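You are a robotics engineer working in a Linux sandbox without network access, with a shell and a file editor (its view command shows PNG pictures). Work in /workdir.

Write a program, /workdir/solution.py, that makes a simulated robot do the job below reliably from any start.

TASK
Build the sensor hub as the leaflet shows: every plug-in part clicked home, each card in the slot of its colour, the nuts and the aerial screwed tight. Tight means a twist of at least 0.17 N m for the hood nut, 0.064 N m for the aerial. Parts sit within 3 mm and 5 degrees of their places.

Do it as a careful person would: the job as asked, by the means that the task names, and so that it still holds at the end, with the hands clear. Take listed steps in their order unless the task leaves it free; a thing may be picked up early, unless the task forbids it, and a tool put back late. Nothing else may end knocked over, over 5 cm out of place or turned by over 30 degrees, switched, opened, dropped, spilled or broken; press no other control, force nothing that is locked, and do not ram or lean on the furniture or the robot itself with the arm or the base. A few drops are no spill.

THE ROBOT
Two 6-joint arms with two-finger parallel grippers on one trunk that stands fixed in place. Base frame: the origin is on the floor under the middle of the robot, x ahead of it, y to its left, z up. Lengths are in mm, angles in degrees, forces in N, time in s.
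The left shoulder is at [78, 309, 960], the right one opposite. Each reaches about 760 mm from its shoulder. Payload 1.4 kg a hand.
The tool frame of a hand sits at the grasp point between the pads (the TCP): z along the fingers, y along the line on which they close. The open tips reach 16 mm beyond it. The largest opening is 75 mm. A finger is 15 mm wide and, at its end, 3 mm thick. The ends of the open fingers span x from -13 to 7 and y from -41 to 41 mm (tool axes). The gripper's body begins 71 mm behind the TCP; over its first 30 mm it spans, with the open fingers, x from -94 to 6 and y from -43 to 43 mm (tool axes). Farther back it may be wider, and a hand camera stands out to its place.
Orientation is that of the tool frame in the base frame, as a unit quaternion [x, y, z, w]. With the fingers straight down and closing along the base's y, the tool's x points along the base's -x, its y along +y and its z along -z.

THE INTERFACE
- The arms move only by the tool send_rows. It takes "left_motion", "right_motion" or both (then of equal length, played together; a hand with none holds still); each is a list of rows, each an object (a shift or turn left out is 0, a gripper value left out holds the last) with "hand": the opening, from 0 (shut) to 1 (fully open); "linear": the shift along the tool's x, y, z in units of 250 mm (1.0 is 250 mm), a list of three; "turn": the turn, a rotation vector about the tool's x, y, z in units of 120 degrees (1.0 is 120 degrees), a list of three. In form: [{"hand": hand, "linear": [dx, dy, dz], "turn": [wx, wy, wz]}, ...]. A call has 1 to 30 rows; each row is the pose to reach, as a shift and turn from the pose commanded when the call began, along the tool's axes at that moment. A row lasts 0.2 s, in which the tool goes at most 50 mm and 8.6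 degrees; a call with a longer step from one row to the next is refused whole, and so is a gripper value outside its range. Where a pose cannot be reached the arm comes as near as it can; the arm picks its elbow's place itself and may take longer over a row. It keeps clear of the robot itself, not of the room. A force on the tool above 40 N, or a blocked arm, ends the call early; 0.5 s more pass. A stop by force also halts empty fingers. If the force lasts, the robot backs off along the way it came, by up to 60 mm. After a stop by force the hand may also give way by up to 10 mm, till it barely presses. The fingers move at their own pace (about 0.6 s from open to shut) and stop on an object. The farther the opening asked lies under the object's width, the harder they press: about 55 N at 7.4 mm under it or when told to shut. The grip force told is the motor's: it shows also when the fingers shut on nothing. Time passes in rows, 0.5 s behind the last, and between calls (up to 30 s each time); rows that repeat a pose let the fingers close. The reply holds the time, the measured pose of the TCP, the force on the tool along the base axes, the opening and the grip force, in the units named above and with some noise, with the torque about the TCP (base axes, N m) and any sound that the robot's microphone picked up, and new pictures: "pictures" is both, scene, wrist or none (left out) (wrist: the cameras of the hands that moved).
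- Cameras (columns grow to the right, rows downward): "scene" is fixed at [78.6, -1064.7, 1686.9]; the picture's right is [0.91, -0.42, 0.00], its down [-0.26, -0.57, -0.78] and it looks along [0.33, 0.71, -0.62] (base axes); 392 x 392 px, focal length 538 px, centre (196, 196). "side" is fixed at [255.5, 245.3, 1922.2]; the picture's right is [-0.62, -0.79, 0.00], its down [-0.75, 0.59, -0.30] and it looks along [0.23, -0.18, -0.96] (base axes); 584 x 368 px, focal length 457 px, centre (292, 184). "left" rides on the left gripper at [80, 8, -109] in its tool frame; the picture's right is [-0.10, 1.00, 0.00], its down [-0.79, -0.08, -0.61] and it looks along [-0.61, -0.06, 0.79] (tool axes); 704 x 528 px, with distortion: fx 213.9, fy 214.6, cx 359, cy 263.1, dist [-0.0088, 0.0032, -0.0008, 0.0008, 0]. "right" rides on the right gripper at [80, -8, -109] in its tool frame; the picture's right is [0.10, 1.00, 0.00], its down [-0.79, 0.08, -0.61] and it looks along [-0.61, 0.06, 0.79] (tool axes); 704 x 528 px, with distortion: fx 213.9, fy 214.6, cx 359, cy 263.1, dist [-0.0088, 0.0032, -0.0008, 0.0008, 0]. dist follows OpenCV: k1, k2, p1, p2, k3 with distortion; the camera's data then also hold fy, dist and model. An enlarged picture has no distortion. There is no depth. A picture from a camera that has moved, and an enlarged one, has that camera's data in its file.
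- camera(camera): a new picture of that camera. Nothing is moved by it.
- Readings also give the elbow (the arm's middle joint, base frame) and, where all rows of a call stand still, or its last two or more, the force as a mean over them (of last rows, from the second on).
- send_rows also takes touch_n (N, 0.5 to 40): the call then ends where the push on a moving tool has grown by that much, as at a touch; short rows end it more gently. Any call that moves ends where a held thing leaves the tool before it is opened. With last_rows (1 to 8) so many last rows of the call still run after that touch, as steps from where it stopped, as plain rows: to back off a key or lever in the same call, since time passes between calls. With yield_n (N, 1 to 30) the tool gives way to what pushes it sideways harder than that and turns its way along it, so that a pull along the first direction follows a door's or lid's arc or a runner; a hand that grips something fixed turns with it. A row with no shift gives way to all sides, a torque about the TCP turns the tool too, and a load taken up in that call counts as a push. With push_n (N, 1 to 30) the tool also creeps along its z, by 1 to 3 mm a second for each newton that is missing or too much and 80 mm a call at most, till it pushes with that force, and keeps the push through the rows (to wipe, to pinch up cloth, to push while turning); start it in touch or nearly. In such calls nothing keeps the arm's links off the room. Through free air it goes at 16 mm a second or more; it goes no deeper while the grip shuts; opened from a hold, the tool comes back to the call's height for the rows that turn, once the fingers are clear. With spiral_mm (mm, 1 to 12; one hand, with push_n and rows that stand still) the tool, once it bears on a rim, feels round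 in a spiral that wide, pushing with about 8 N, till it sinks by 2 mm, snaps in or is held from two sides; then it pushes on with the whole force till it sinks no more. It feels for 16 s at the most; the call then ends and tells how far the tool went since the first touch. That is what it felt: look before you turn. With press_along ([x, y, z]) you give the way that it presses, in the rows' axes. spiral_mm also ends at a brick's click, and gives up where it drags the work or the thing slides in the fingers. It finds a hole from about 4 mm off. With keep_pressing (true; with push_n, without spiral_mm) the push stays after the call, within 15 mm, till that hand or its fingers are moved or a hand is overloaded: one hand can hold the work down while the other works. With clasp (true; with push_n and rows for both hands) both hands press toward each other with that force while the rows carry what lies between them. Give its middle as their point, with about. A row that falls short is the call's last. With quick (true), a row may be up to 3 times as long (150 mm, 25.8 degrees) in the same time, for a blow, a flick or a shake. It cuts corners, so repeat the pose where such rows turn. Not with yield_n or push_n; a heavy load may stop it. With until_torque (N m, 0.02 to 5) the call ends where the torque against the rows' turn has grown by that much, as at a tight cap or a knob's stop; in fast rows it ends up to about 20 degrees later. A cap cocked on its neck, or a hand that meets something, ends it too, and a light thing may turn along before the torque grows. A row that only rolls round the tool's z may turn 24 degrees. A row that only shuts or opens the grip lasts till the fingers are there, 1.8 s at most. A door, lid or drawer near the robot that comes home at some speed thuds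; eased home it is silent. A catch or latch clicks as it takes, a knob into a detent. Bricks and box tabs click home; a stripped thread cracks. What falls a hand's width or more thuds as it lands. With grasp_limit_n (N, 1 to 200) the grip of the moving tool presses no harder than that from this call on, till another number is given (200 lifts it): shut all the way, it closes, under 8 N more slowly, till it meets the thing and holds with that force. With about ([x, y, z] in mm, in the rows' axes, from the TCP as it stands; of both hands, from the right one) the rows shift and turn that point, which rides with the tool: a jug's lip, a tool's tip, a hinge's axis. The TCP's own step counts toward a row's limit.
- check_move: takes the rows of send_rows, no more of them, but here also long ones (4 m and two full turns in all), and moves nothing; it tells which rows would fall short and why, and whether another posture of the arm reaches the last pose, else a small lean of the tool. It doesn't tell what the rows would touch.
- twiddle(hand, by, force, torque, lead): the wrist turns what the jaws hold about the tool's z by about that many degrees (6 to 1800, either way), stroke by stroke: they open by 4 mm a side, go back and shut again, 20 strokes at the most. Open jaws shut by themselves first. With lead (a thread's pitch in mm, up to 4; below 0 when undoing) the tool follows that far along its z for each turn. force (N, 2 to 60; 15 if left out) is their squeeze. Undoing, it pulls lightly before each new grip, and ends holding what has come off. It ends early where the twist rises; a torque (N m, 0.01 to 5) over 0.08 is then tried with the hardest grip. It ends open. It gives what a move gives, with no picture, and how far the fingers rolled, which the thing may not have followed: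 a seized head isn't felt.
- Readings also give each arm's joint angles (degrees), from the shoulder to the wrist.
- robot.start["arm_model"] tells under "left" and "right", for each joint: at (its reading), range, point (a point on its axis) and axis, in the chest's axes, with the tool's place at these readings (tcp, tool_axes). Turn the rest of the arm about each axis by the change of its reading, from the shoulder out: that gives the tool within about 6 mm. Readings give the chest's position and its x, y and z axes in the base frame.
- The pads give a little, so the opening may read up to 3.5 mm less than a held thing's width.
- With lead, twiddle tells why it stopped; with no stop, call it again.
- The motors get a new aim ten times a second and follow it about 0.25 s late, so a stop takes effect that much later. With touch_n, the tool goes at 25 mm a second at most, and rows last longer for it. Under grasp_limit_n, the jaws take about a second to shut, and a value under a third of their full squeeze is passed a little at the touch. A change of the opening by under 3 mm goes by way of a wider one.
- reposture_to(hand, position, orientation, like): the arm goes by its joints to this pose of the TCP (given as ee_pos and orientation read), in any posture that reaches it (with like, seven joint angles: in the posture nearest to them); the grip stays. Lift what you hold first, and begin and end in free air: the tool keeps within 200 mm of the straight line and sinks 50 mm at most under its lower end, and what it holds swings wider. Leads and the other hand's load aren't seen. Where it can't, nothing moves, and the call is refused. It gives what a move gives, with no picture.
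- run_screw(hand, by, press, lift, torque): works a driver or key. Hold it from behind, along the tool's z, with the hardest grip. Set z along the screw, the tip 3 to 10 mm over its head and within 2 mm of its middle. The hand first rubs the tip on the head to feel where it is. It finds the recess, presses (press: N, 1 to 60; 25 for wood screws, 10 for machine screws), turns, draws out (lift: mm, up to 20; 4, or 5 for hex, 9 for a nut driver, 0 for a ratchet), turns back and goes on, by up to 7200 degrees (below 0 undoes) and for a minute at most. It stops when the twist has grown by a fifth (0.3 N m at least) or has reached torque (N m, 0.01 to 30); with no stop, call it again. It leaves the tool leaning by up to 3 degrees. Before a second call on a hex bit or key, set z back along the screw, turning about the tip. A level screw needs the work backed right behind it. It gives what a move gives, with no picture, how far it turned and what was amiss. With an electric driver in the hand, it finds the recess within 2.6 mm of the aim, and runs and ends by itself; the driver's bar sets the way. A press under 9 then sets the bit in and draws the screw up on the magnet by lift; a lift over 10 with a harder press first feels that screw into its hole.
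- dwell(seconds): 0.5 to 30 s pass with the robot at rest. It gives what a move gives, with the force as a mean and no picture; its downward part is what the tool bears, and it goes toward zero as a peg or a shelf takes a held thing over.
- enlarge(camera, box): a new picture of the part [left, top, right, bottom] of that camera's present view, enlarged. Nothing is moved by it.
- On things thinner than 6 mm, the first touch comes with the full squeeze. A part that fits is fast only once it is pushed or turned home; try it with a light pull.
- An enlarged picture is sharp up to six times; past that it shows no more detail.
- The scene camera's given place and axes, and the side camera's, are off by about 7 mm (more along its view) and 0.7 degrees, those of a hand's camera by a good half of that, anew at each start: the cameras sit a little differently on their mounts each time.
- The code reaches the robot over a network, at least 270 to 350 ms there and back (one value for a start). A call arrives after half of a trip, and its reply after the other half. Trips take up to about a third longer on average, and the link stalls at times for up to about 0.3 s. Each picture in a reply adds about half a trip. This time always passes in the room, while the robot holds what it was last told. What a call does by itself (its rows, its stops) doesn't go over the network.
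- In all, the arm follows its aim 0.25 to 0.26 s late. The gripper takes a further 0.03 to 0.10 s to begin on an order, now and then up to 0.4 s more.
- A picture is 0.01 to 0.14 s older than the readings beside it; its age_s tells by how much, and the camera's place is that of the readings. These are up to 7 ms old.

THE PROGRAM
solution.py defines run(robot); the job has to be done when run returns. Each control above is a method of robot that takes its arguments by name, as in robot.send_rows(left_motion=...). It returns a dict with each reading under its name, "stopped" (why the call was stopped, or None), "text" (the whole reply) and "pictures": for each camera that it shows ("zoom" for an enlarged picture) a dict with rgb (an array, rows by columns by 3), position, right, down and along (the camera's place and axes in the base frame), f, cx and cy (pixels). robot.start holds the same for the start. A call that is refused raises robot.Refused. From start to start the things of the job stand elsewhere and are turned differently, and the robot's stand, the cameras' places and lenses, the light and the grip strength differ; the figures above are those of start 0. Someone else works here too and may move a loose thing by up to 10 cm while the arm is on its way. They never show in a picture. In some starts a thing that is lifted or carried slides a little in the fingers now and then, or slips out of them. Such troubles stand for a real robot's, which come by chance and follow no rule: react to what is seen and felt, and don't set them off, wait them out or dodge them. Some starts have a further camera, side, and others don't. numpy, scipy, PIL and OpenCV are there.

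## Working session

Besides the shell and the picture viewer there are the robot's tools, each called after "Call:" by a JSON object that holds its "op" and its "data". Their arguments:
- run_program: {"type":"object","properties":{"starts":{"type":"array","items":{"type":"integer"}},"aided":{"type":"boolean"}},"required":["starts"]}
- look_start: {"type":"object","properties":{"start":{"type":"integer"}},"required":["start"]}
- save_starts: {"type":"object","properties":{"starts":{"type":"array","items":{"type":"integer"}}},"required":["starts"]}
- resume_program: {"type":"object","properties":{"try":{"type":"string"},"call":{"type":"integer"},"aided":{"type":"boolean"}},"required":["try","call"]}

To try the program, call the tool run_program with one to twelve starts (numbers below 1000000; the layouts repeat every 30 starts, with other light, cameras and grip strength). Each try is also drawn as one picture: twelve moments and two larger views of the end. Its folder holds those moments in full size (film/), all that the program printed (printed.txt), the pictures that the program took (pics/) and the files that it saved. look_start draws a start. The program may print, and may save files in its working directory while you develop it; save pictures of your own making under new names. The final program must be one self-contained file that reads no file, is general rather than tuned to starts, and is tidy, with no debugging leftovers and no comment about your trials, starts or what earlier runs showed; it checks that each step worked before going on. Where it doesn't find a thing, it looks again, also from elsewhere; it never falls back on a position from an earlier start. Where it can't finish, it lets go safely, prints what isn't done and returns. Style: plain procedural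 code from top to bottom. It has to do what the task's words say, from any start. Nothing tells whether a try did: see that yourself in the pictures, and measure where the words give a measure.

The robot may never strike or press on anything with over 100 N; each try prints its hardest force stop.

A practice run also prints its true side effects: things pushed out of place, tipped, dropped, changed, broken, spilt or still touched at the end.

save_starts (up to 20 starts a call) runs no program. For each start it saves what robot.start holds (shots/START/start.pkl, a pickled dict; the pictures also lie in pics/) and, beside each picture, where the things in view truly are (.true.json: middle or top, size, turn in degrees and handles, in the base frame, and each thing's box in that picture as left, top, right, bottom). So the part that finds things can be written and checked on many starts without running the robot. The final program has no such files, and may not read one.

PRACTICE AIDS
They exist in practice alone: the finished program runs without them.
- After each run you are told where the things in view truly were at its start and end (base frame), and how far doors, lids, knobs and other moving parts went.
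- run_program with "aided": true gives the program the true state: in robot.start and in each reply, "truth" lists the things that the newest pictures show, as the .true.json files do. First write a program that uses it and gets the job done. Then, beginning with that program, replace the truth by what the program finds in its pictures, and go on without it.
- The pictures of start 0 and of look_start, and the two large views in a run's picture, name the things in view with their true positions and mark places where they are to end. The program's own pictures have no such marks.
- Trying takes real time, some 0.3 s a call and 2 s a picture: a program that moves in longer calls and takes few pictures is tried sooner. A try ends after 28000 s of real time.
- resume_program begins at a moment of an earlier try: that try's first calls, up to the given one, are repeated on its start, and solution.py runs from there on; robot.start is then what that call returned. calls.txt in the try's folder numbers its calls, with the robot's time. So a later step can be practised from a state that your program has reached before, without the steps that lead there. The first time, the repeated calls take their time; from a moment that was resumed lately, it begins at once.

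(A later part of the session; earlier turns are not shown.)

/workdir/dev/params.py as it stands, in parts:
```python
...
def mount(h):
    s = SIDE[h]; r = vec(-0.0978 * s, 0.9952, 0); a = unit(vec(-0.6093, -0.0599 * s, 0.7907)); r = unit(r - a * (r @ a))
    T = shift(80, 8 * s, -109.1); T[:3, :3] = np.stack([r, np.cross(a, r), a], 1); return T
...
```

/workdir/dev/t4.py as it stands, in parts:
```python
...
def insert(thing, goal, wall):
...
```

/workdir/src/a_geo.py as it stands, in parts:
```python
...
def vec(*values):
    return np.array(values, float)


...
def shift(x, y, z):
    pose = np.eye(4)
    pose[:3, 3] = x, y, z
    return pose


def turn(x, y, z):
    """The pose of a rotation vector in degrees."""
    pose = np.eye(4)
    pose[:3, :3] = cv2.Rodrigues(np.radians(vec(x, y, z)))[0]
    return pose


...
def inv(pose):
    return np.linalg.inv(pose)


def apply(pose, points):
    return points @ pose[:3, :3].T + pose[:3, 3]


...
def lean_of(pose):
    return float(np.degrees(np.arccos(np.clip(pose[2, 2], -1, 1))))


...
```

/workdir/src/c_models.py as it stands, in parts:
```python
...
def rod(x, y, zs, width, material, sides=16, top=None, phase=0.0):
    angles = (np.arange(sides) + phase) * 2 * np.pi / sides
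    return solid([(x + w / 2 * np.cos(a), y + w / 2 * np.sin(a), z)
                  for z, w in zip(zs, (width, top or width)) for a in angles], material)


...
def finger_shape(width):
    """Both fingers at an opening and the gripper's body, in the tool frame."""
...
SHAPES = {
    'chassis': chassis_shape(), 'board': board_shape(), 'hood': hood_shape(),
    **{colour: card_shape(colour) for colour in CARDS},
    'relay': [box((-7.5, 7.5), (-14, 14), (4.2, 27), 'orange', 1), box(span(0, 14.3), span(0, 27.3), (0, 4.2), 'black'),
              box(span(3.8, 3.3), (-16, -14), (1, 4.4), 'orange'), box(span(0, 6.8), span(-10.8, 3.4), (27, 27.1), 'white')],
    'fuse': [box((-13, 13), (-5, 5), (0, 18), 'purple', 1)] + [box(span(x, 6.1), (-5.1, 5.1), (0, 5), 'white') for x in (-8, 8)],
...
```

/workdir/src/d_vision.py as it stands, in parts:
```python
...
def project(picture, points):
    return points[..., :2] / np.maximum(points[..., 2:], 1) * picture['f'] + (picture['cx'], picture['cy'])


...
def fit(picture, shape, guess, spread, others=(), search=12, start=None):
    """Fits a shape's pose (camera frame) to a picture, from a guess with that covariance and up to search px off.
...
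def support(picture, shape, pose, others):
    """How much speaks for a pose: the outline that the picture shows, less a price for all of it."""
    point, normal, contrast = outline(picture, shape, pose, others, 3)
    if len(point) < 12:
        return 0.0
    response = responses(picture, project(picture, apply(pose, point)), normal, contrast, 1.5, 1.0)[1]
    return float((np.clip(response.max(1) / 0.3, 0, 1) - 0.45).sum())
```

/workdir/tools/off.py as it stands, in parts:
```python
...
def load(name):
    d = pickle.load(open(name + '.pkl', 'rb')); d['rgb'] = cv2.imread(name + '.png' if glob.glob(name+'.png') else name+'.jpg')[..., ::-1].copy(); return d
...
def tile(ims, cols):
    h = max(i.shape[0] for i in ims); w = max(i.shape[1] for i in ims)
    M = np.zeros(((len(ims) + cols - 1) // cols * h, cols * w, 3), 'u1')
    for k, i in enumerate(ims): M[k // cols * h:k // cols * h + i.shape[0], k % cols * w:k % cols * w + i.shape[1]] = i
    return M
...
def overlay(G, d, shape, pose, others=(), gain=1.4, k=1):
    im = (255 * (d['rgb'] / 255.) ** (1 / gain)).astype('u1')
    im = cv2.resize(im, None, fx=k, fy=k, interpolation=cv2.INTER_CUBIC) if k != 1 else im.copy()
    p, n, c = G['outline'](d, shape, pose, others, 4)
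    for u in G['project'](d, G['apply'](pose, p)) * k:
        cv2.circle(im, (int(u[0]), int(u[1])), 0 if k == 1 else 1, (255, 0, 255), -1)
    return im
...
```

```bash
cd /workdir && export OMP_NUM_THREADS=1 OPENBLAS_NUM_THREADS=1 && grep -n "aerial" runs/032_start420/log.txt | grep -v " no " | head -8 | cut -c1-200; cat tools/off.py; cat ana/far2.py | head -30; ls runs/032_start420/ck_*; sed -n 128,134p src/c_models.py; grep -n "COLOURS" -A6 src/c_models.py | head -12
```

```text
1054:[888]    see p888 r aerial NO sh 0.00 chi -1 srch 6 d [ 24.1 -36.  -21.9  -5.5  -5.5  -0.7] sd [ 6.   9.1 99.3  1.5  1.8 95.7] 0.0s
1061:[895]    see p895 r aerial ok sh 0.62 chi 17 srch 6 d [12.5  3.6 -3.2  2.  -8.6  1. ] sd [ 6.   2.   6.6  0.7  1.  20.3] 0.0s
1062:[895]   recog p895 aerial 3 YES [ 511. -375.  780.] -1 7 0.2s
1201:[987] t2064 do_job ===== aerial [75.  0.]
1202:[987] t2064 pick right aerial fit w15 open31 tilt7 at [ 514.8 -374.6  742.6] yaw -1.0 lean 7.2 q[-9. 57. 69. 45. 87. -8.]
1203:[989] t2069 lose aerial [ 510. -375.  780.]
1204:[989] t2069   confirm -> aerial False
1284:[1113] t2299   do_job -> aerial DONE=False cpu 375
import numpy as np, cv2, pickle, sys, json, glob
from scipy.spatial.transform import Rotation as Rot
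np.set_printoptions(precision=2, suppress=True, linewidth=200)
def load(name):
    d = pickle.load(open(name + '.pkl', 'rb')); d['rgb'] = cv2.imread(name + '.png' if glob.glob(name+'.png') else name+'.jpg')[..., ::-1].copy(); return d
def Kof(d): return np.array([[d['f'], 0, d['cx']], [0, d.get('fy', d['f']), d['cy']], [0, 0, 1.]])
def pnp(d, P, U):
    ok, r, t = cv2.solvePnP(np.array(P, float), np.array(U, float), Kof(d), None, flags=cv2.SOLVEPNP_SQPNP)
    r, t = cv2.solvePnPRefineLM(np.array(P, float), np.array(U, float), Kof(d), None, r, t)
    R = cv2.Rodrigues(r)[0]; t = t.ravel()
    q = (np.array(P) @ R.T + t) @ Kof(d).T
    print('pnp res', np.abs(q[:, :2] / q[:, 2:] - U).max())
    return R, t
def rect(d, R, t, xr, yr, s, z=0, grid=10, gain=1.0):
    X, Y = np.meshgrid(np.arange(xr[0], xr[1], 1 / s), np.arange(yr[1], yr[0], -1 / s))
    q = (np.stack([X, Y, 0 * X + z], -1) @ R.T + t) @ Kof(d).T
    im = cv2.remap(d['rgb'], (q[..., 0] / q[..., 2]).astype('f4'), (q[..., 1] / q[..., 2]).astype('f4'), cv2.INTER_CUBIC)
    im = (255 * (im / 255.) ** (1 / gain)).astype('u1')
    if grid:
        for x in range(int(np.ceil(xr[0] / grid)) * grid, int(xr[1]), grid):
            cv2.putText(im, str(x), (int((x - xr[0]) * s) - 8, 10), 0, 0.35, (255, 0, 255), 1)
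            for y in range(int(np.ceil(yr[0] / grid)) * grid, int(yr[1]), grid):
                cv2.drawMarker(im, (int(round((x - xr[0]) * s)), int(round((yr[1] - y) * s))), (255, 0, 255), cv2.MARKER_CROSS, 5)
        for y in range(int(np.ceil(yr[0] / grid)) * grid, int(yr[1]), grid):
            cv2.putText(im, str(y), (0, int((yr[1] - y) * s) + 4), 0, 0.35, (255, 0, 255), 1)
    return im
def out(name, im): cv2.imwrite('/workdir/v/' + name + '.png', np.ascontiguousarray(im[..., ::-1]))
def tile(ims, cols):
    h = max(i.shape[0] for i in ims); w = max(i.shape[1] for i in ims)
    M = np.zeros(((len(ims) + cols - 1) // cols * h, cols * w, 3), 'u1')
    for k, i in enumerate(ims): M[k // cols * h:k // cols * h + i.shape[0], k % cols * w:k % cols * w + i.shape[1]] = i
    return M
def src(*names):
    return '\n'.join(open('/workdir/' + n).read() for n in names)
def overlay(G, d, shape, pose, others=(), gain=1.4, k=1):
    im = (255 * (d['rgb'] / 255.) ** (1 / gain)).astype('u1')
    im = cv2.resize(im, None, fx=k, fy=k, interpolation=cv2.INTER_CUBIC) if k != 1 else im.copy()
    p, n, c = G['outline'](d, shape, pose, others, 4)
    for u in G['project'](d, G['apply'](pose, p)) * k:
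        cv2.circle(im, (int(u[0]), int(u[1])), 0 if k == 1 else 1, (255, 0, 255), -1)
    return im
def campose(d):
    T = np.eye(4); M = np.stack([d['right'], d['down'], d['along']], 1); T[:3, :3] = Rot.from_matrix(M).as_matrix(); T[:3, 3] = d['position']; return T
def calibrate(G, make, P, views, free, rounds=3, slack=(20, 20, 20, 5, 5, 5), others=None, hold=None):
    """views: list of [pic, pose]; refines P[free]"""
    for it in range(rounds):
        m = make(P); data = []
        for i, v in enumerate(views):
            v[1], sh, _, _ = G['fit'](v[0], m, v[1], np.diag(np.square(hold or slack)), v[2] if len(v) > 2 else (), 12 if it == 0 else 6)
            data.append(G['fit'].last)
            if it == rounds - 1: print('share %.2f' % sh, end=' ')
        def pts(m, idt):
            ident, off = idt
            return np.array([m[int(i)]['points'][int(a)] * (1 - u) + m[int(i)]['points'][int(b)] * u for i, a, b, u in ident]) + off
        def res(m, poses): return [((G['project'](v[0], G['apply'](T, pts(m, dd[4]))) - dd[2]) * dd[1]).sum(1) for v, T, dd in zip(views, poses, data)]
        poses = [v[1] for v in views]; r0 = np.concatenate(res(m, poses)); w = np.concatenate([dd[3] for dd in data])
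        J = [(np.concatenate(res(make({**P, k: P[k] + .01}), poses)) - r0) / .01 for k in free]
        base = [pts(m, dd[4]) for dd in data]; ofs = np.cumsum([0] + [len(b) for b in base])
        for i, (v, dd) in enumerate(zip(views, data)):
            for e in np.eye(6):
                col = np.zeros(len(r0)); col[ofs[i]:ofs[i + 1]] = (((G['project'](v[0], G['apply'](v[1] @ G['from_twist'](.01 * e), base[i])) - dd[2]) * dd[1]).sum(1) - r0[ofs[i]:ofs[i + 1]]) / .01; J.append(col)
        J = np.array(J).T; pri = np.r_[np.ones(len(free)) * .5, np.tile(1 / np.square(hold or slack), len(views))]
        H = (J.T * w) @ J + np.diag(pri); x = -np.linalg.solve(H, (J.T * w) @ r0)
        for k, dx in zip(free, x): P[k] += dx
        for i, v in enumerate(views): v[1] = v[1] @ G['from_twist'](x[len(free) + 6 * i:][:6])
    sd = np.sqrt(np.diag(np.linalg.inv(H)))
    print(); print(', '.join(f'{k}={P[k]:.2f}' + ('?' if s > .25 else '') for k, s in zip(free, sd)))

def logged(G, run, kind, least=.6):
    """views [picture, pose, others] of the logged fits of a kind"""
    V = []
    for folder in sorted(glob.glob(f'/workdir/runs/{run}*')):
      for n in sorted(glob.glob(folder + '/p[0-9]*.pkl')):
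        for f in pickle.load(open(n, 'rb'))['fits']:
            if f['kind'] == kind and f['share'] > least:
                d = load(n[:-4]); d['name'] = n[14:-4]
                V.append([d, f['pose'], [(G['SHAPES'][a] if a else G['finger_shape'](d['width']), T) for a, T, l in f['others'] if a or l == 9]])
    return V
HEAD = src('src/a_geo.py', 'src/b_arm.py', 'src/c_models.py', 'src/d_vision.py')
import os
if os.path.exists('/workdir/v/a.png'): os.remove('/workdir/v/a.png')
import sys,pickle,glob,numpy as np,cv2
exec(''.join(open(f).read() for f in sorted(glob.glob('/workdir/src/[a-y]_*.py'))))
np.set_printoptions(precision=1,suppress=True,linewidth=200)
def load(r,ck):
    w,a,t,n=pickle.load(open('/workdir/runs/%s/ck_%s.pkl'%(r.replace('_','_start'),ck),'rb')); WORLD.clear(); WORLD.update(w); ARMS.update(a); THINGS[:]=t
    for j,d in zip(JOBS,pickle.load(open('/workdir/runs/%s/jobs_%s.pkl'%(r.replace('_','_start'),ck),'rb'))): j['done']=d
if __name__=='__main__':
    load('030_24','j07')
    print('err',WORLD['state'][27:42]); L=WORLD['leaflet']; print(L[L[:,2]<741][::4,:2].T.round())
    for th in known():
        if th['kind'] in('fuse','hood') and not th['home']:
            g=carrying_grasps(th['kind'],pose_of(th),15); T=pose_of(th)@np.array([e['pose'] for e in g]); q=joints_for('right',T); rc=approach_cost('right',T)
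            print(th['kind'],place_of(th),len(g),np.isfinite(rc).sum())
            pc=picking_costs(th,g,obstacles())
            for i in np.argsort(-np.minimum(leeway(q),20)-q[:,2]/100)[:8]:
                print('  ',g[i]['use'],g[i]['family'],round(g[i]['width']),q[i],round(rc[i],1),pc[1,i],'gap',round(clearance(gripper(min(75,g[i]['width']+7)),T[i],obstacles()),1),'leaflet',round(clearance(gripper(min(75,g[i]['width']+7)),T[i],L),1))
runs/032_start420/ck_end.pkl
runs/032_start420/ck_j00.pkl
runs/032_start420/ck_j01.pkl
runs/032_start420/ck_j02.pkl
runs/032_start420/ck_j03.pkl
runs/032_start420/ck_j04.pkl
runs/032_start420/ck_j05.pkl
runs/032_start420/ck_j06.pkl
runs/032_start420/ck_j07.pkl
runs/032_start420/ck_j08.pkl
runs/032_start420/ck_j09.pkl
runs/032_start420/ck_j10.pkl
runs/032_start420/ck_j11.pkl
runs/032_start420/ck_j12.pkl
runs/032_start420/ck_j13.pkl
runs/032_start420/ck_j14.pkl
runs/032_start420/ck_j15.pkl
runs/032_start420/ck_j16.pkl
runs/032_start420/ck_j17.pkl
runs/032_start420/ck_j18.pkl
runs/032_start420/ck_j19.pkl
runs/032_start420/ck_placed.pkl
runs/032_start420/ck_survey.pkl
    + [box(span(x, 4), (-7.1, -7), (8.8, 13.3), 'black') for x in (-7.1, 0, 7.1)]
    + [rod(x, 1, (18, 18.2), 4.5, 'white') for x in (-7.1, 0, 7.1)],
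    'nut': [rod(0, 0, (4, 14), 24.2, 'black', 20), rod(0, 0, (0, 4), 13, 'black')],
    'aerial': [rod(0, 0, (0, 13.4), 15.2, 'gold'), rod(0, 0, (13.4, 28), 15.3, 'black'), rod(0, 0, (28, 34.5), 15.3, 'black', top=9.8),
               rod(0, 0, (34.5, 74), 9.8, 'black', top=8), rod(0, 0, (74, 76), 8, 'black', top=5)]}
CORNERS = {kind: np.concatenate([body['points'] for body in shape]) for kind, shape in SHAPES.items()}
MIDDLES = {kind: (points.min(0) + points.max(0)) / 2 for kind, points in CORNERS.items()}
5:COLOURS = {
6-    'table': (140, 146, 144), 'pcb': (25, 85, 58), 'cream': (190, 182, 150), 'green': (55, 150, 70),
7-    'black': (28, 28, 30), 'white': (200, 200, 195), 'gold': (185, 145, 50), 'metal': (165, 165, 178),
8-    'post': (120, 122, 118), 'blue': (35, 90, 180), 'yellow': (210, 175, 35), 'red': (180, 40, 40),
9-    'orange': (215, 105, 30), 'purple': (115, 40, 160), 'hood': (50, 80, 120), 'brown': (90, 55, 30),
10-    'finger': (40, 40, 40)}
11:MATERIALS = list(COLOURS)
12-CARDS = ('blue', 'yellow', 'red')
13-
14-
15-def solid(points, material, radius=0.0):
16-    """A convex body: its corners, face planes, edges with their two faces, and edge radius."""
```

```bash
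cd /workdir && cat dev/dbg.py | cut -c1-220; cat dev/t15.py
```

```text
# ---------------------------------------------------------------- DEV
import pickle, time, os, traceback, json
np.set_printoptions(precision=2, suppress=True, linewidth=220)
DBG = {'n': 0, 'pic': 0, 'log': None, 'calls': []}
def log(*a):
    if DBG['log'] is None: DBG['log'] = open('log.txt', 'w')
    print(f"[{DBG['n']}]", *a, file=DBG['log'], flush=True)
def extra(r):
    return ' | '.join(l for l in r['text'].split('\n') if (not l.startswith(('left', 'right', 'time', 'chest')) or 'hand out' in l) and 'of its own' not in l)
_call = call
class TimeUp(BaseException): pass
def call(name, **kw):
    if now() > DBG.get('cap', 1e9): DBG['cap'] = 1e9; raise TimeUp()
    try: r = _call(name, **kw)
    except Exception as e:
        DBG['n'] += 1; log('REFUSED', name, str(e)[:200]); raise
    DBG['n'] += 1; DBG['r'] = r if 'left_ee_pos' in r else DBG.get('r')
    DBG['calls'].append((name, {k: v for k, v in kw.items() if not k.endswith('motion')}, {k: v for k, v in r.items() if k not in ('pictures', 'text')}, {h: dict(q=ARMS[h]['q'], aim=ARMS[h].get('aim')) for h in HANDS}))
    if extra(r) or r.get('stopped'): log('   >', name, r.get('stopped'), extra(r))
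    return r
_enlarged = enlarged
def enlarged(hand, corners):
    p = _enlarged(hand, corners); p['n'] = DBG['n']
    cv2.imwrite(f"p{p['n']:04d}.jpg", p['rgb'][..., ::-1], [cv2.IMWRITE_JPEG_QUALITY, 96, cv2.IMWRITE_JPEG_SAMPLING_FACTOR, cv2.IMWRITE_JPEG_SAMPLING_FACTOR_444])
    pickle.dump({**{k: v for k, v in p.items() if k != 'rgb'}, 'fits': [], 'arms': {h: (ARMS[h]['q'], ARMS[h]['width']) for h in HANDS}}, open(f"p{p['n']:04d}.pkl", 'wb'))
    return p
_fit = fit
def fit(picture, shape, guess, spread, others=(), search=12, start=None):
    r = _fit(picture, shape, guess, spread, others, search, start); DBG['fit'] = (guess, spread, others, search, r); return r
_correct = correct
def correct(rates, residual, noise, gate):
    DBG['chi'] = residual @ np.linalg.inv(rates @ WORLD['spread'] @ rates.T + noise) @ residual
    return _correct(rates, residual, noise, gate)
def kind_of(shape): return next((k for k, s in SHAPES.items() if s is shape), None)
_measure = measure
def measure(picture, shape, function, slots, others, *a, **k):
    DBG['chi'] = -1; t = time.process_time(); ok = _measure(picture, shape, function, slots, others, *a, **k)
    guess, spread, others, search, (pose, share, found, noise) = DBG['fit']
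    log(f"   see p{picture.get('n')} {picture['hand'][0]} {kind_of(shape)} {'ok' if ok else 'NO'} sh {share:.2f} chi {DBG['chi']:.0f} srch {search:.0f} d", twist(inv(guess) @ pose).round(1), 'sd', np.sqrt(np.diag(noise))
    name = f"p{picture.get('n', 0):04d}.pkl"
    if os.path.exists(name):
        d = pickle.load(open(name, 'rb')); d['fits'].append(dict(kind=kind_of(shape), guess=guess, spread=spread, search=search, pose=pose, share=share, ok=ok, others=[(kind_of(s), T, len(s)) for s, T in others])); pickl
    return ok
def checkpoint(name):
    pickle.dump(({k: v for k, v in WORLD.items() if k != 'robot'}, ARMS, THINGS, DBG['n']), open(f'ck_{name}.pkl', 'wb')); pickle.dump([j['done'] for j in JOBS], open(f'jobs_{name}.pkl', 'wb')); log('CHECKPOINT', name, D
def restore(robot, path):
    w, a, t, DBG['n'] = pickle.load(open(path, 'rb')); WORLD.update(w, robot=robot); ARMS.update({h: {'stuck': np.zeros(6), **v} for h, v in a.items()}); THINGS[:] = t
    for j, d in zip(JOBS, pickle.load(open(path.replace('ck_', 'jobs_'), 'rb'))): j['done'] = d
_recognise = recognise
def recognise(picture, thing, poses):
    t = time.process_time(); ok = _recognise(picture, thing, poses)
    log(f"  recog p{picture.get('n')} {thing['kind']} {len(poses)} {'YES' if ok else 'no'}", *([place_of(thing).round(), round(yaw_of(pose_of(thing))), round(lean_of(pose_of(thing)))] if ok else [p[:3, 3].round() for p i
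    name = f"p{picture.get('n', 0):04d}.pkl"; d = pickle.load(open(name, 'rb'))
    d.setdefault('recog', []).append(dict(kind=thing['kind'], poses=poses, ok=ok, camera=camera_pose(picture['hand'], picture['q']))); pickle.dump(d, open(name, 'wb'))
    return ok
def force(hand):
    r = DBG['r']; return np.array(r.get(hand + '_mean force', r[hand + '_contact_force']))
def run(robot):
    try: main(robot)
    except TimeUp: log('TIME UP'); print('TIME UP; done:', *[j['kind'] for j in JOBS if j['done']])
    except Exception: log(traceback.format_exc()); print("CRASH", traceback.format_exc()[-90:])
    finally: pickle.dump(DBG['calls'], open('calls.pkl', 'wb')); checkpoint('end')
def now(): return DBG['r']['time'] if DBG.get('r') else 0
def traced(name, before=None, after=None):
    g = globals()[name]
    def f(*a, **k):
        if before: log(f't{now():.0f} {name}', before(*a, **k))
        r = g(*a, **k)
        if after: log(f't{now():.0f}   {name} ->', after(r, *a, **k))
        return r
    globals()[name] = f
def pz(P): return f'{P[:3, 3].round(1)} yaw {yaw_of(P):.1f} lean {lean_of(P):.1f}'
def rel(job, thing): return twist(inv(goal_of(job)) @ pose_of(thing)).round(1)
traced('pick', lambda h, t, g: f"{h} {t['kind']} {g['use']} w{g['width']:.0f} open{g['opening']:.0f} tilt{180 - lean_of(pose_of(t) @ g['pose']):.0f} at {pz(pose_of(t))} q{joints_for(h, pose_of(t) @ g['pose']).round()}", 
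traced('put_down', lambda h, s: f"{h} {pz(s)}")
traced('close_on', None, lambda r, h, t, g: f"{r} width {ARMS[h]['width']} of {g['width']:.1f}")
traced('hand_over', lambda h, j: h, lambda r, *a: r)
traced('confirm', None, lambda r, h, t: f"{t['kind']} {r}")
traced('lose', lambda t: f"{t['kind']} {place_of(t).round()}")
traced('drag', lambda w: f"{pz(pose_of(the('chassis')))} to {pz(w[-1])}", lambda r, w: pz(pose_of(the('chassis'))))
traced('line_up', lambda h, j, t: f"{h} {j['kind']} goal {pz(goal_of(j))}", lambda r, h, j, t: f"{r} {rel(j, ARMS[h]['held']) if ARMS[h]['held'] else ''} q{ARMS[h]['q'].round()}")
traced('settle', None, lambda r, h, p, w, t, point=None, *a: f"{vec(*miss_of(h, p, p[:3, 3] if point is None else point)).round(1)} F{force(h).round()}")
traced('bear', None, lambda r, h, p, point, *a: f"{vec(*miss_of(h, p, point)).round(1)} F{force(h).round()}")
traced('tuck_in', lambda h, j, t, c: f"{c} from {rel(j, ARMS[h]['held'])}", lambda r, h, j, *a: f"{rel(j, ARMS[h]['held'])} F{force(h).round()}")
traced('lower_in', None, lambda r, h, j, *a: f"{rel(j, ARMS[h]['held'])}")
traced('has_entered', None, lambda r, hs, j, t: f"{j['kind']} {r} {rel(j, t)}")
traced('push_home', None, lambda r, h, j, *a: f"{r} {rel(j, ARMS[h]['held']) if ARMS[h]['held'] else 'let go'}")
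traced('grip_anew', None, lambda r, h: f"{r} width {ARMS[h]['width']}")
traced('make_way', lambda t: f"{t['kind']} {pz(pose_of(t))}", lambda r, t: f"{r}")
traced('press_on', lambda j, f: f"{j['kind']} {j['pose'][:2, 3]} {f} missing {clicks_missing()}", lambda r, j, f: f"missing {clicks_missing()}")
traced('thrust', None, lambda r, h, p, point, f: f"{f} {vec(*miss_of(h, p, point)).round(1)} F{force(h).round()}")
traced('draw_nearer', lambda t: f"{t['kind']} {pz(pose_of(t))}", lambda r, t: f"{r} {[pz(pose_of(o)) for o in things_of(t['kind']) if o['found']]}")
traced('check_board', lambda: 'begin', lambda r: f"{JOBS[0]['done']}")
_stays_on = stays_on
def stays_on(hand):
    global play
    inner, seen = play, [tool_pose(hand)[2, 3]]
    def play(*a, **k): r = inner(*a, **k); seen.append(tool_pose(hand)[2, 3]); return r
    try: r = _stays_on(hand)
    finally: play = inner
    log(f"t{now():.0f} stays_on {r}", (np.array(seen) - seen[0]).round(1)); log(f"NOTE rise{seen[1] - seen[0]:.1f}"); return r
_feel_bench = feel_bench
def feel_bench(hand, pose):
    z = tool_pose(hand, joints_for(hand, pose))[2, 3]; q = joints_for(hand, pose); DBG['chi'] = -1
    r = _feel_bench(hand, pose)
    log(f"t{now():.0f} feel_bench {r} dz {tool_pose(hand, q)[2, 3] - z:.1f} chi {DBG['chi']:.1f}"); return r
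traced('screw_home', lambda h, j: f"range {turning_range(h, goal_of(j), inv(own_pose(ARMS[h]['held'])))[[0, -1]]}", lambda r, h, j: f"{r}")
traced('twist_of', None, lambda r, h: f"{r:.2f} lag {(ARMS[h]['aim'] - resting(h)).round(1)} F{force(h).round()} T{DBG['r'][h + '_wrist_torque']} z {tool_pose(h)[:3, 3].round(1)} w {ARMS[h]['width']} g {DBG['r'][h + '_gr
traced('do_job', lambda j: f"===== {j['kind']} {j['pose'][:2, 3]}", lambda r, j: f"{j['kind']} DONE={j['done']} cpu {time.process_time():.0f}")
traced('set_aside', lambda h: ARMS[h]['held'] and ARMS[h]['held']['kind'])
traced('viewpoint', None, lambda r, *a, **k: r is not None)
def start_no(): return int(os.getcwd().split('start')[-1].split('_')[0])
def do_jobs(kinds=None):
    for i, job in enumerate(JOBS):
        if not job['done'] and (kinds is None or job['kind'] in kinds):
            attempt(do_job, job); checkpoint(f'j{i:02d}')
    for hand in HANDS: park(hand)
    print('t', round(now()), 'cpu', round(time.process_time()), 'not:', *[j['kind'] for j in JOBS if not j['done'] and (kinds is None or j['kind'] in kinds)])
_is_caught = is_caught
def is_caught(hand, job):
    global play
    inner, seen = play, [rel(job, ARMS[hand]['held'])[:3]]
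    def play(*a, **k): r = inner(*a, **k); seen.append(rel(job, ARMS[hand]['held'])[:3]); return r
    try: r = _is_caught(hand, job)
    finally: play = inner
    log(f"t{now():.0f} is_caught {r} span {norm((seen[1] - seen[2])[:2]):.1f}", *seen); log(f"NOTE tug{norm((seen[1] - seen[2])[:2]):.1f}h{seen[-1][2]:.1f}"); return r
def main(robot):
    DBG['cap'] = 3500
    begin(robot); log(os.getcwd()); attempt(prepare); checkpoint('survey')
    attempt(place_chassis); checkpoint('placed')
    do_jobs()
```

```bash
cd /workdir && export OMP_NUM_THREADS=1 OPENBLAS_NUM_THREADS=1 && grep "recog.*aerial" runs/032_start420/log.txt | grep -E -- "-3[0-9][0-9]\." | cut -c1-120
cat > ana/aer.py <<'E'
import sys,re; sys.path.insert(0,'/workdir/tools'); from off import *
exec(HEAD)
G=globals()
ims=[]
for n in map(int,sys.argv[2:]):
    d=load(f'/workdir/runs/{sys.argv[1]}/p{n:04d}')
    for r in d.get('recog',[]):
        if r['kind']!='aerial': continue
        cam=r['camera']; oth=[(finger_shape(d['width']),inv(mount(d['hand'])))]
        for pose in r['poses']:
            if lean_of(pose)>1: continue
            for tilt in (2.7,10):
                slack=vec(10,10,4.5,tilt,tilt,10); g=inv(cam)@pose
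                s,sh,_,_=fit(d,SHAPES['aerial'],g,np.diag(slack**2),oth,8*d['f']/g[2,3])
                print(n,tilt,'share %.2f support %.1f'%(sh,support(d,SHAPES['aerial'],s,oth)),'lean %.1f'%lean_of(cam@s),(cam@s)[:3,3],(cam@s)[:3,2], 'from',pose[:3,3])
                ims.append(overlay(G,d,SHAPES['aerial'],s,oth))
out('a',cv2.resize(tile(ims,4),None,fx=0.6,fy=0.6,interpolation=cv2.INTER_AREA))
E
python3 ana/aer.py 032_start420 888 895 1032 1082
```

```text
[889]   recog p889 aerial 2 no [ 457. -359.  751.] 0.2s
[892]   recog p892 aerial 2 no [ 505. -373.  743.] 0.2s
[895]   recog p895 aerial 3 YES [ 511. -375.  780.] -1 7 0.2s
[1032]   recog p1032 aerial 3 no [ 504. -380.  743.] 0.2s
[1082]   recog p1082 aerial 3 no [ 504. -379.  743.] 0.2s
895 2.7 share 0.61 support 28.5 lean 5.4 [ 516.46 -374.63  738.53] [-0.09 -0.01  1.  ] from [ 503.29 -378.96  743.  ]
895 10 share 0.43 support 16.8 lean 7.3 [ 516.03 -374.6   740.72] [-0.13 -0.02  0.99] from [ 503.29 -378.96  743.  ]
1032 2.7 share 0.45 support 2.2 lean 4.4 [ 505.63 -381.35  739.09] [-0.01  0.08  1.  ] from [ 503.55 -380.33  743.  ]
1032 10 share 0.48 support 14.5 lean 5.3 [ 510.92 -379.08  738.82] [-0.08  0.05  1.  ] from [ 503.55 -380.33  743.  ]
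1082 2.7 share 0.46 support 1.8 lean 2.9 [ 505.63 -379.88  739.59] [-0.01  0.05  1.  ] from [ 503.56 -378.83  743.  ]
1082 10 share 0.49 support -6.2 lean 3.2 [ 503.   -381.04  743.36] [-0.02  0.05  1.  ] from [ 503.56 -378.83  743.  ]
```

View /workdir/v/a.png

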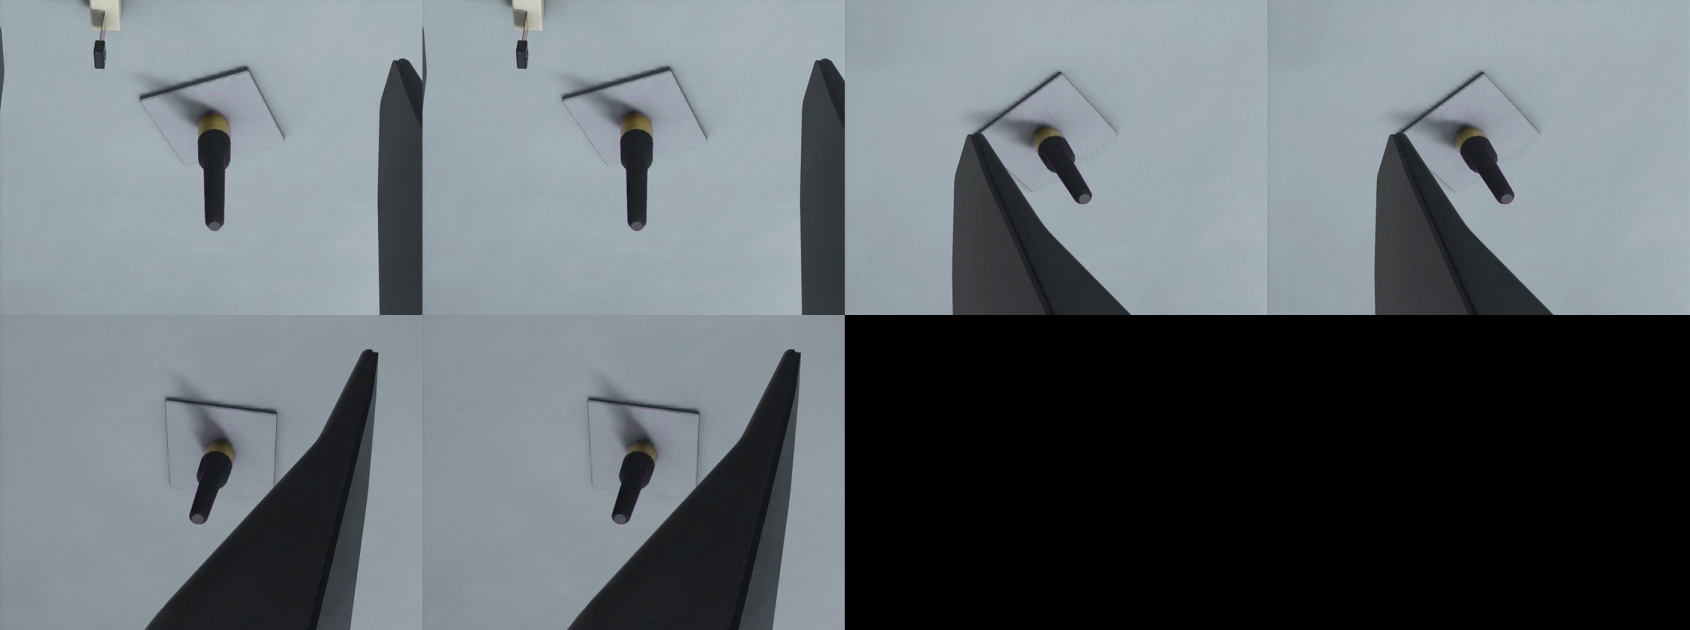

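```bash
cd /workdir && export OMP_NUM_THREADS=1 OPENBLAS_NUM_THREADS=1 && for s in 420 421 422 423 424 425 426 427 428 429 430 431; do echo $s $(grep "recog.*aerial.*YES" runs/032_start$s/log.txt | head -1| cut -c1-70) $(grep "see.* aerial" runs/032_start$s/log.txt | head -4 | awk '{print $3,$6,$8}'); done
cat > ana/aer2.py <<'E'
import sys,re; sys.path.insert(0,'/workdir/tools'); from off import *
exec(HEAD)
G=globals()
ims=[]
for n in (895,989):
    d=load(f'/workdir/runs/032_start420/p{n:04d}')
    oth=[(finger_shape(d['width']),inv(mount(d['hand'])))]
    if d['fits']:
        im=overlay(G,d,SHAPES['aerial'],d['fits'][0]['pose'],oth,k=3,gain=1.8); ims.append(im[380:1250,750:1400])
    else: ims.append(cv2.resize((255*(d['rgb']/255.)**(1/2.0)).astype('u1'),None,fx=3,fy=3,interpolation=cv2.INTER_CUBIC)[350:1220,800:1450])
out('a',tile(ims,2))
E
python3 ana/aer2.py
```

```text
420 [895] recog p895 aerial 3 YES [ 511. -375. 780.] -1 7 0.2s p888 NO 0.00 p895 ok 0.62
421 [18] recog p18 aerial 3 YES [ 363. -327. 781.] -11 1 0.3s p18 ok 0.97 p966 ok 0.90 p968 ok 0.90 p974 ok 0.91
422 [50] recog p50 aerial 3 YES [ 500. -359. 780.] -13 2 0.2s p50 ok 0.99 p900 ok 0.92 p902 ok 0.86 p908 ok 0.92
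423 [50] recog p50 aerial 3 YES [ 450. -365. 781.] 3 1 0.3s p50 ok 0.97 p1009 ok 0.85 p1011 ok 0.76 p1017 ok 0.94
424 [48] recog p48 aerial 1 YES [ 305. -319. 781.] 8 1 0.3s p48 ok 0.97 p842 ok 0.88 p844 ok 0.84 p851 ok 0.97
425 [21] recog p21 aerial 1 YES [ 380. -311. 780.] -1 1 0.2s p21 ok 0.96 p885 ok 0.84 p887 ok 0.77 p894 ok 0.94
426 [23] recog p23 aerial 3 YES [ 416. -247. 780.] 1 2 0.3s p23 ok 0.98 p932 ok 0.88 p934 ok 0.82 p940 ok 0.96
427 [17] recog p17 aerial 3 YES [ 362. -344. 780.] -7 1 0.3s p17 ok 0.95 p891 ok 0.85 p893 ok 0.83 p899 ok 0.93
428 [21] recog p21 aerial 3 YES [ 388. -332. 781.] -3 2 0.2s p21 ok 0.94 p942 ok 0.94 p944 ok 0.85 p950 ok 0.95
429 [10] recog p10 aerial 3 YES [ 473. -130. 781.] -1 1 0.2s p10 ok 0.85 p1123 ok 0.87 p1125 ok 0.83 p1133 ok 0.97
430 [45] recog p45 aerial 3 YES [ 427. -476. 780.] -4 1 0.2s p45 ok 0.94 p997 ok 0.81 p999 ok 0.77 p1005 ok 0.92
431 [19] recog p19 aerial 3 YES [ 401. -321. 781.] -2 1 0.2s p19 ok 0.96 p882 ok 0.83 p884 ok 0.84 p890 ok 0.95
```

View /workdir/v/a.png

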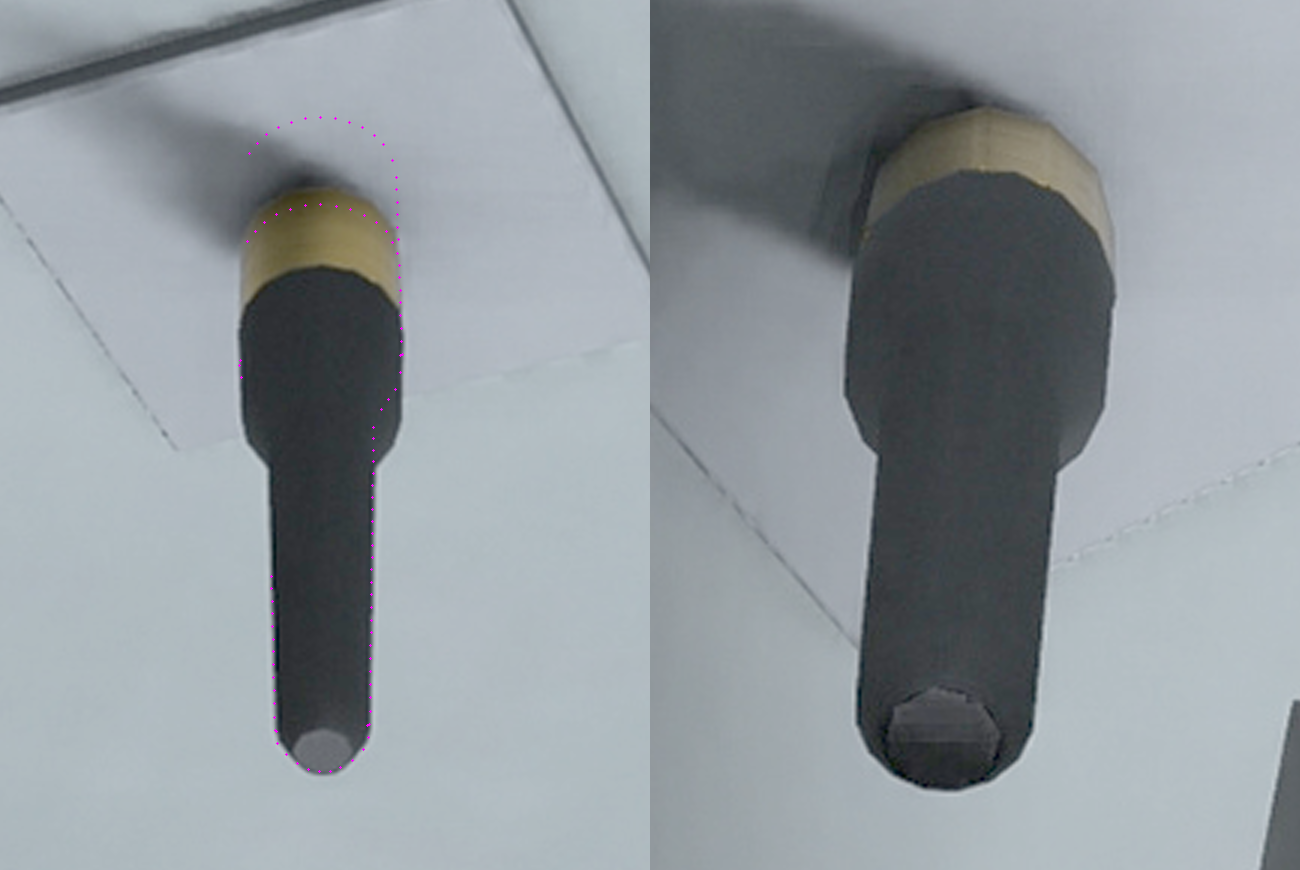

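```bash
cd /workdir && export OMP_NUM_THREADS=1 OPENBLAS_NUM_THREADS=1 && for d in runs/0[0-3][0-9]_start*; do s=${d##*start}; s=${s%%_*}; [ -f $d/log.txt ] && echo $((s%30)) ${d#runs/} $(grep "see.* aerial" $d/log.txt | head -4 | awk '{print $8}'); done | awk 'NF>2{m=0;for(i=3;i<=NF;i++)m+=$i; m/=(NF-2); a[$1]=a[$1] sprintf(" %.2f",m)}END{for(k=0;k<30;k++)print k,a[k]}'
cat > ana/aer3.py <<'E'
import sys,re; sys.path.insert(0,'/workdir/tools'); from off import *
exec(HEAD)
def shape(L): return [rod(0, 0, (0, 13.4), 15.2, 'gold'), rod(0, 0, (13.4, 28), 15.3, 'black'), rod(0, 0, (28, 34.5), 15.3, 'black', top=9.8), rod(0, 0, (34.5, L-2), 9.8, 'black', top=8), rod(0, 0, (L-2, L), 8, 'black', top=5)]
for n in (892,895,1032,1082):
    d=load(f'/workdir/runs/032_start420/p{n:04d}')
    r=d['recog'][0]; cam=r['camera']; oth=[(finger_shape(d['width']),inv(mount(d['hand'])))]; pose=[p for p in r['poses'] if lean_of(p)<1][0]
    for L in (60,64,68,72,76,80):
        best=[]
        for dx in (-4,0,4):
          for dy in (-3,0,3):
            g=inv(cam)@shift(dx,dy,0)@pose
            s,sh,_,_=fit(d,shape(L),g,np.diag(vec(10,10,4.5,2.7,2.7,10)**2),oth,8); best.append((round(support(d,shape(L),s,oth),1),round(sh,2),round(lean_of(cam@s),1),tuple((cam@s)[:3,3].round(1))))
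        print(n,L,*max(best))
E
python3 ana/aer3.py | sed 's/np.float64//g'
```

```text
0  0.89 0.79 0.78 0.86 0.93 0.31
1  0.89 0.95 0.98 0.98 0.93 0.99 0.89 0.92
2  0.99 1.00 0.99 0.99 0.90 0.92
3  0.99 0.99 0.88
4  0.97 0.88 0.92
5  0.94 0.97 0.90 0.94 0.88
6  0.90 0.99 0.98 0.90 0.91
7  0.98 0.95 0.97 0.89
8  0.97 0.97 0.96 0.92
9  0.88 0.86 0.88 0.88
10  0.92 0.95 0.94 0.90 0.86
11  0.94 0.94 0.90
12  0.92 0.92
13  0.93 0.98 0.99
14  0.89 0.83 0.90 0.89
15  0.94 0.94
16  0.98 0.87 0.97
17  0.97
18  0.90 0.88 0.92 0.87
19  0.96 0.93 0.90 0.86
20  0.88
21  0.90
22  0.90
23  0.94
24  0.97 0.98 0.98 1.00 0.92 0.94
25  0.90 0.88
26  0.91
27  0.86
28  0.93
29  0.91
892 60 4.8 0.33 9.8 ((508.9), (-364.5), (747.5))
892 64 20.2 0.42 9.7 ((513.4), (-366.0), (745.2))
892 68 22.0 0.48 10.5 ((516.7), (-367.3), (744.2))
892 72 40.7 0.3 9.6 ((519.2), (-368.2), (740.8))
892 76 16.9 0.4 9.4 ((511.4), (-364.5), (740.5))
892 80 19.3 0.24 8.5 ((517.1), (-367.0), (734.0))
895 60 10.8 0.46 1.6 ((507.3), (-377.5), (745.1))
895 64 19.8 0.52 1.5 ((509.7), (-376.4), (744.6))
895 68 24.7 0.53 3.9 ((512.5), (-375.7), (743.7))
895 72 33.4 0.63 3.4 ((516.7), (-374.5), (740.3))
895 76 29.5 0.62 4.5 ((515.0), (-375.1), (738.6))
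895 80 10.8 0.48 3.4 ((511.6), (-375.9), (736.1))
1032 60 16.2 0.45 4.2 ((512.1), (-377.7), (744.1))
1032 64 15.5 0.52 6.9 ((512.9), (-377.3), (745.2))
1032 68 13.8 0.5 7.6 ((511.7), (-377.9), (743.9))
1032 72 26.0 0.64 7.6 ((517.0), (-375.7), (740.2))
1032 76 22.4 0.65 7.4 ((515.0), (-376.6), (738.7))
1032 80 6.1 0.43 4.1 ((519.9), (-374.5), (735.8))
1082 60 16.2 0.54 2.9 ((511.0), (-377.4), (745.0))
1082 64 13.2 0.48 3.8 ((509.9), (-377.8), (744.4))
1082 68 23.0 0.61 4.3 ((515.6), (-375.5), (740.9))
1082 72 22.1 0.6 5.4 ((514.8), (-376.0), (739.9))
1082 76 8.4 0.41 2.6 ((510.5), (-376.9), (736.5))
1082 80 -2.7 0.45 2.9 ((519.3), (-374.4), (735.6))
```

```bash
cd /workdir && export OMP_NUM_THREADS=1 OPENBLAS_NUM_THREADS=1 && cat > ana/aer3.py <<'E'
import sys,re; sys.path.insert(0,'/workdir/tools'); from off import *
exec(HEAD); G=globals(); ims=[]
for n in (895,1032,1082):
    d=load(f'/workdir/runs/032_start420/p{n:04d}')
    r=d['recog'][0]; cam=r['camera']; oth=[(finger_shape(d['width']),inv(mount(d['hand'])))]; pose=[p for p in r['poses'] if lean_of(p)<1][0]
    u=project(d,apply(inv(cam)@pose,vec(0,0,40)))*2; u=u.astype(int)
    ims.append(overlay(G,d,SHAPES['aerial'],inv(cam)@pose,oth,k=2,gain=1.8)[u[1]-240:u[1]+240,u[0]-150:u[0]+150])
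    best=[]
    for dx in (-8,-4,0,4):
      for dy in (-3,0,3):
        for dz in (0,6,12):
            g=inv(cam)@shift(dx,dy,dz)@pose
            s,sh,_,_=fit(d,SHAPES['aerial'],g,np.diag(vec(10,10,4.5,2.7,2.7,10)**2),oth,8); best.append((round(support(d,SHAPES['aerial'],s,oth),1),round(sh,2),round(lean_of(cam@s),1),tuple((cam@s)[:3,3].round(1)),s))
    b=max(best,key=first); print(n,*b[:4], 'f',d['f'],'cam',cam[:3,3])
    ims.append(overlay(G,d,SHAPES['aerial'],b[4],oth,k=2,gain=1.8)[u[1]-240:u[1]+240,u[0]-150:u[0]+150])
out('a',tile(ims,6))
E
python3 ana/aer3.py | sed 's/np.float64//g'
```

```text
895 39.7 0.58 3.6 ((523.9), (-372.5), (742.3)) f 1277.8 cam [ 245.24 -443.65  993.68]
1032 22.4 0.65 7.4 ((515.0), (-376.6), (738.7)) f 1276.6 cam [ 261.22 -476.48 1081.  ]
1082 38.7 0.69 13.9 ((528.9), (-370.6), (736.8)) f 1274.2 cam [ 275.59 -453.   1072.51]
```

View /workdir/v/a.png

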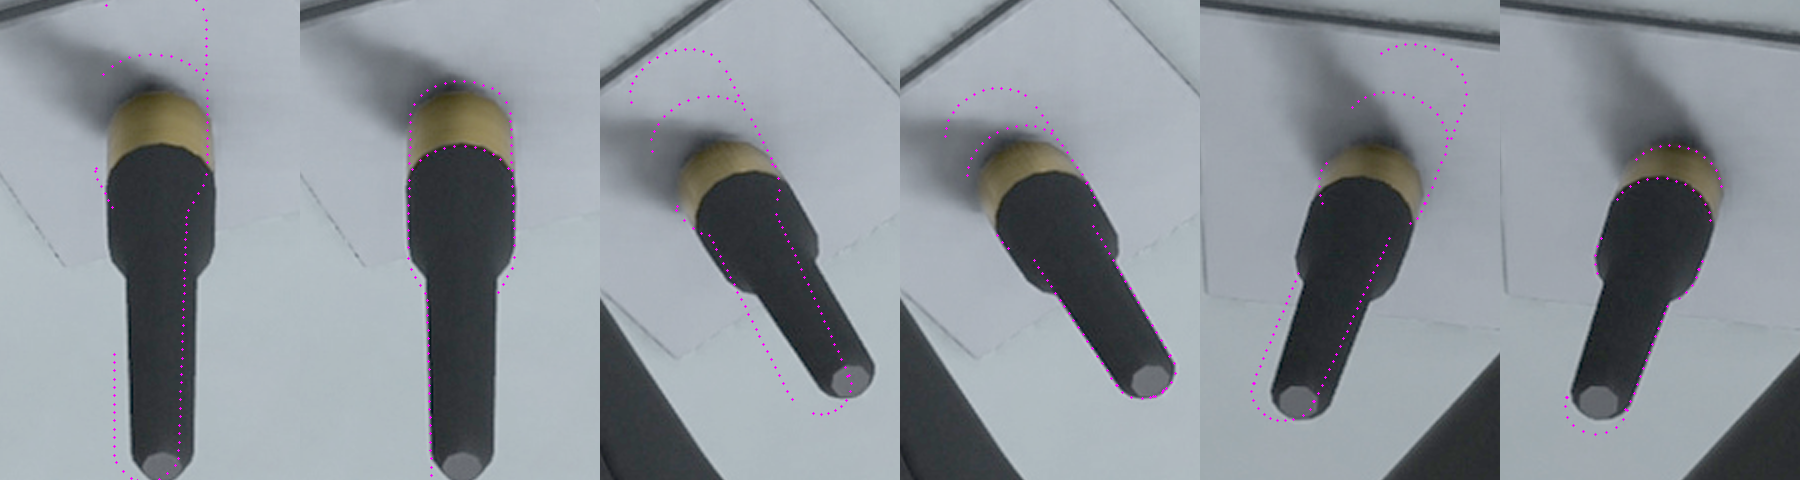

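```bash
cd /workdir && export OMP_NUM_THREADS=1 OPENBLAS_NUM_THREADS=1 && cat > ana/aer3.py <<'E'
import sys,re; sys.path.insert(0,'/workdir/tools'); from off import *
exec(HEAD); G=globals(); ims=[]
def shape(L): return [rod(0, 0, (0, 13.4), 15.2, 'gold'), rod(0, 0, (13.4, 28), 15.3, 'black'), rod(0, 0, (28, 34.5), 15.3, 'black', top=9.8), rod(0, 0, (34.5, L-2), 9.8, 'black', top=8), rod(0, 0, (L-2, L), 8, 'black', top=5)]
for n in (895,1032,1082):
    d=load(f'/workdir/runs/032_start420/p{n:04d}')
    r=d['recog'][0]; cam=r['camera']; oth=[]; pose=shift(526,-372,743)
    u=project(d,apply(inv(cam)@pose,vec(0,0,36)))*2; u=u.astype(int)
    for L in (68,76):
      best=[]
      for dx in (-4,0,4):
        for t in (0,-5,-10):
            g=inv(cam)@shift(dx,0,0)@pose@turn(0,t,0)
            s,sh,_,_=fit(d,shape(L),g,np.diag(vec(10,10,8,8,8,10)**2),oth,14); best.append((round(support(d,shape(L),s,oth),1),round(sh,2),round(lean_of(cam@s),1),tuple((cam@s)[:3,3].round(1)),tuple((cam@s)[:3,2].round(2)),s))
      b=max(best,key=first); print(n,L,*b[:5])
      ims.append(overlay(G,d,shape(L),b[5],oth,k=2,gain=1.8)[u[1]-240:u[1]+240,u[0]-150:u[0]+150])
out('a',tile(ims,6))
E
python3 ana/aer3.py | sed 's/np.float64//g'; grep -n "recog" runs/032_start420/log.txt | grep -E "aerial|nut" | head -30 | cut -c1-90
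```

```text
895 68 65.2 0.82 10.1 ((524.7), (-372.3), (744.6)) ((-0.17), (-0.03), (0.98))
895 76 62.1 0.98 15.5 ((531.7), (-370.4), (739.0)) ((-0.26), (-0.06), (0.96))
1032 68 55.6 0.96 10.9 ((530.4), (-369.4), (733.7)) ((-0.19), (-0.01), (0.98))
1032 76 57.4 0.98 15.9 ((529.0), (-369.8), (736.7)) ((-0.27), (-0.06), (0.96))
1082 68 52.1 0.95 11.2 ((530.5), (-370.2), (734.0)) ((-0.19), (-0.02), (0.98))
1082 76 55.5 1.0 16.1 ((528.3), (-370.8), (738.1)) ((-0.27), (-0.06), (0.96))
21:[13]   recog p13 aerial 2 no [665. 257. 751.] 0.1s
23:[14]   recog p14 nut 3 YES [675.  66. 747.] -12 0 0.3s
36:[22]   recog p22 aerial 2 no [236.  88. 751.] 0.1s
38:[23]   recog p23 nut 3 YES [370.  -4. 747.] -9 0 0.2s
42:[28]   recog p28 aerial 2 no [666. 404. 751.] 0.1s
48:[33]   recog p33 aerial 2 no [586. 424. 751.] 0.1s
63:[59]   recog p59 aerial 1 no [611. 836. 743.] 0.2s
69:[66]   recog p66 aerial 2 no [589. 426. 751.] 0.1s
177:[168]   recog p168 aerial 2 no [577. 276. 751.] 0.3s
1055:[888]   recog p888 aerial 2 no [1160.  124.  942.] 0.2s
1056:[889]   recog p889 aerial 2 no [ 457. -359.  751.] 0.2s
1059:[892]   recog p892 aerial 2 no [ 505. -373.  743.] 0.2s
1062:[895]   recog p895 aerial 3 YES [ 511. -375.  780.] -1 7 0.2s
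1211:[998]   recog p998 aerial 1 no [838. 139. 751.] 0.2s
1212:[999]   recog p999 aerial 2 no [656. 259. 751.] 0.3s
1221:[1008]   recog p1008 aerial 1 no [669. 411. 751.] 0.2s
1222:[1011]   recog p1011 aerial 2 no [656. 278. 751.] 0.3s
1223:[1014]   recog p1014 aerial 1 no [652. 281. 751.] 0.3s
1225:[1018]   recog p1018 aerial 2 no [840. 168. 751.] 0.2s
1233:[1027]   recog p1027 aerial 2 no [830. 192. 751.] 0.2s
1234:[1032]   recog p1032 aerial 3 no [ 504. -380.  743.] 0.2s
1240:[1044]   recog p1044 aerial 2 no [570. 279. 751.] 0.3s
1241:[1045]   recog p1045 aerial 2 no [588. 429. 751.] 0.3s
1243:[1048]   recog p1048 aerial 2 no [844. 118. 751.] 0.3s
1244:[1049]   recog p1049 aerial 2 no [574. 276. 751.] 0.3s
1245:[1050]   recog p1050 aerial 1 no [589. 233. 751.] 0.2s
1248:[1055]   recog p1055 aerial 2 no [670. 408. 751.] 0.3s
1258:[1066]   recog p1066 aerial 2 no [842. 141. 751.] 0.2s
1259:[1067]   recog p1067 aerial 2 no [657. 258. 751.] 0.3s
1260:[1070]   recog p1070 aerial 2 no [578. 280. 751.] 0.2s
```

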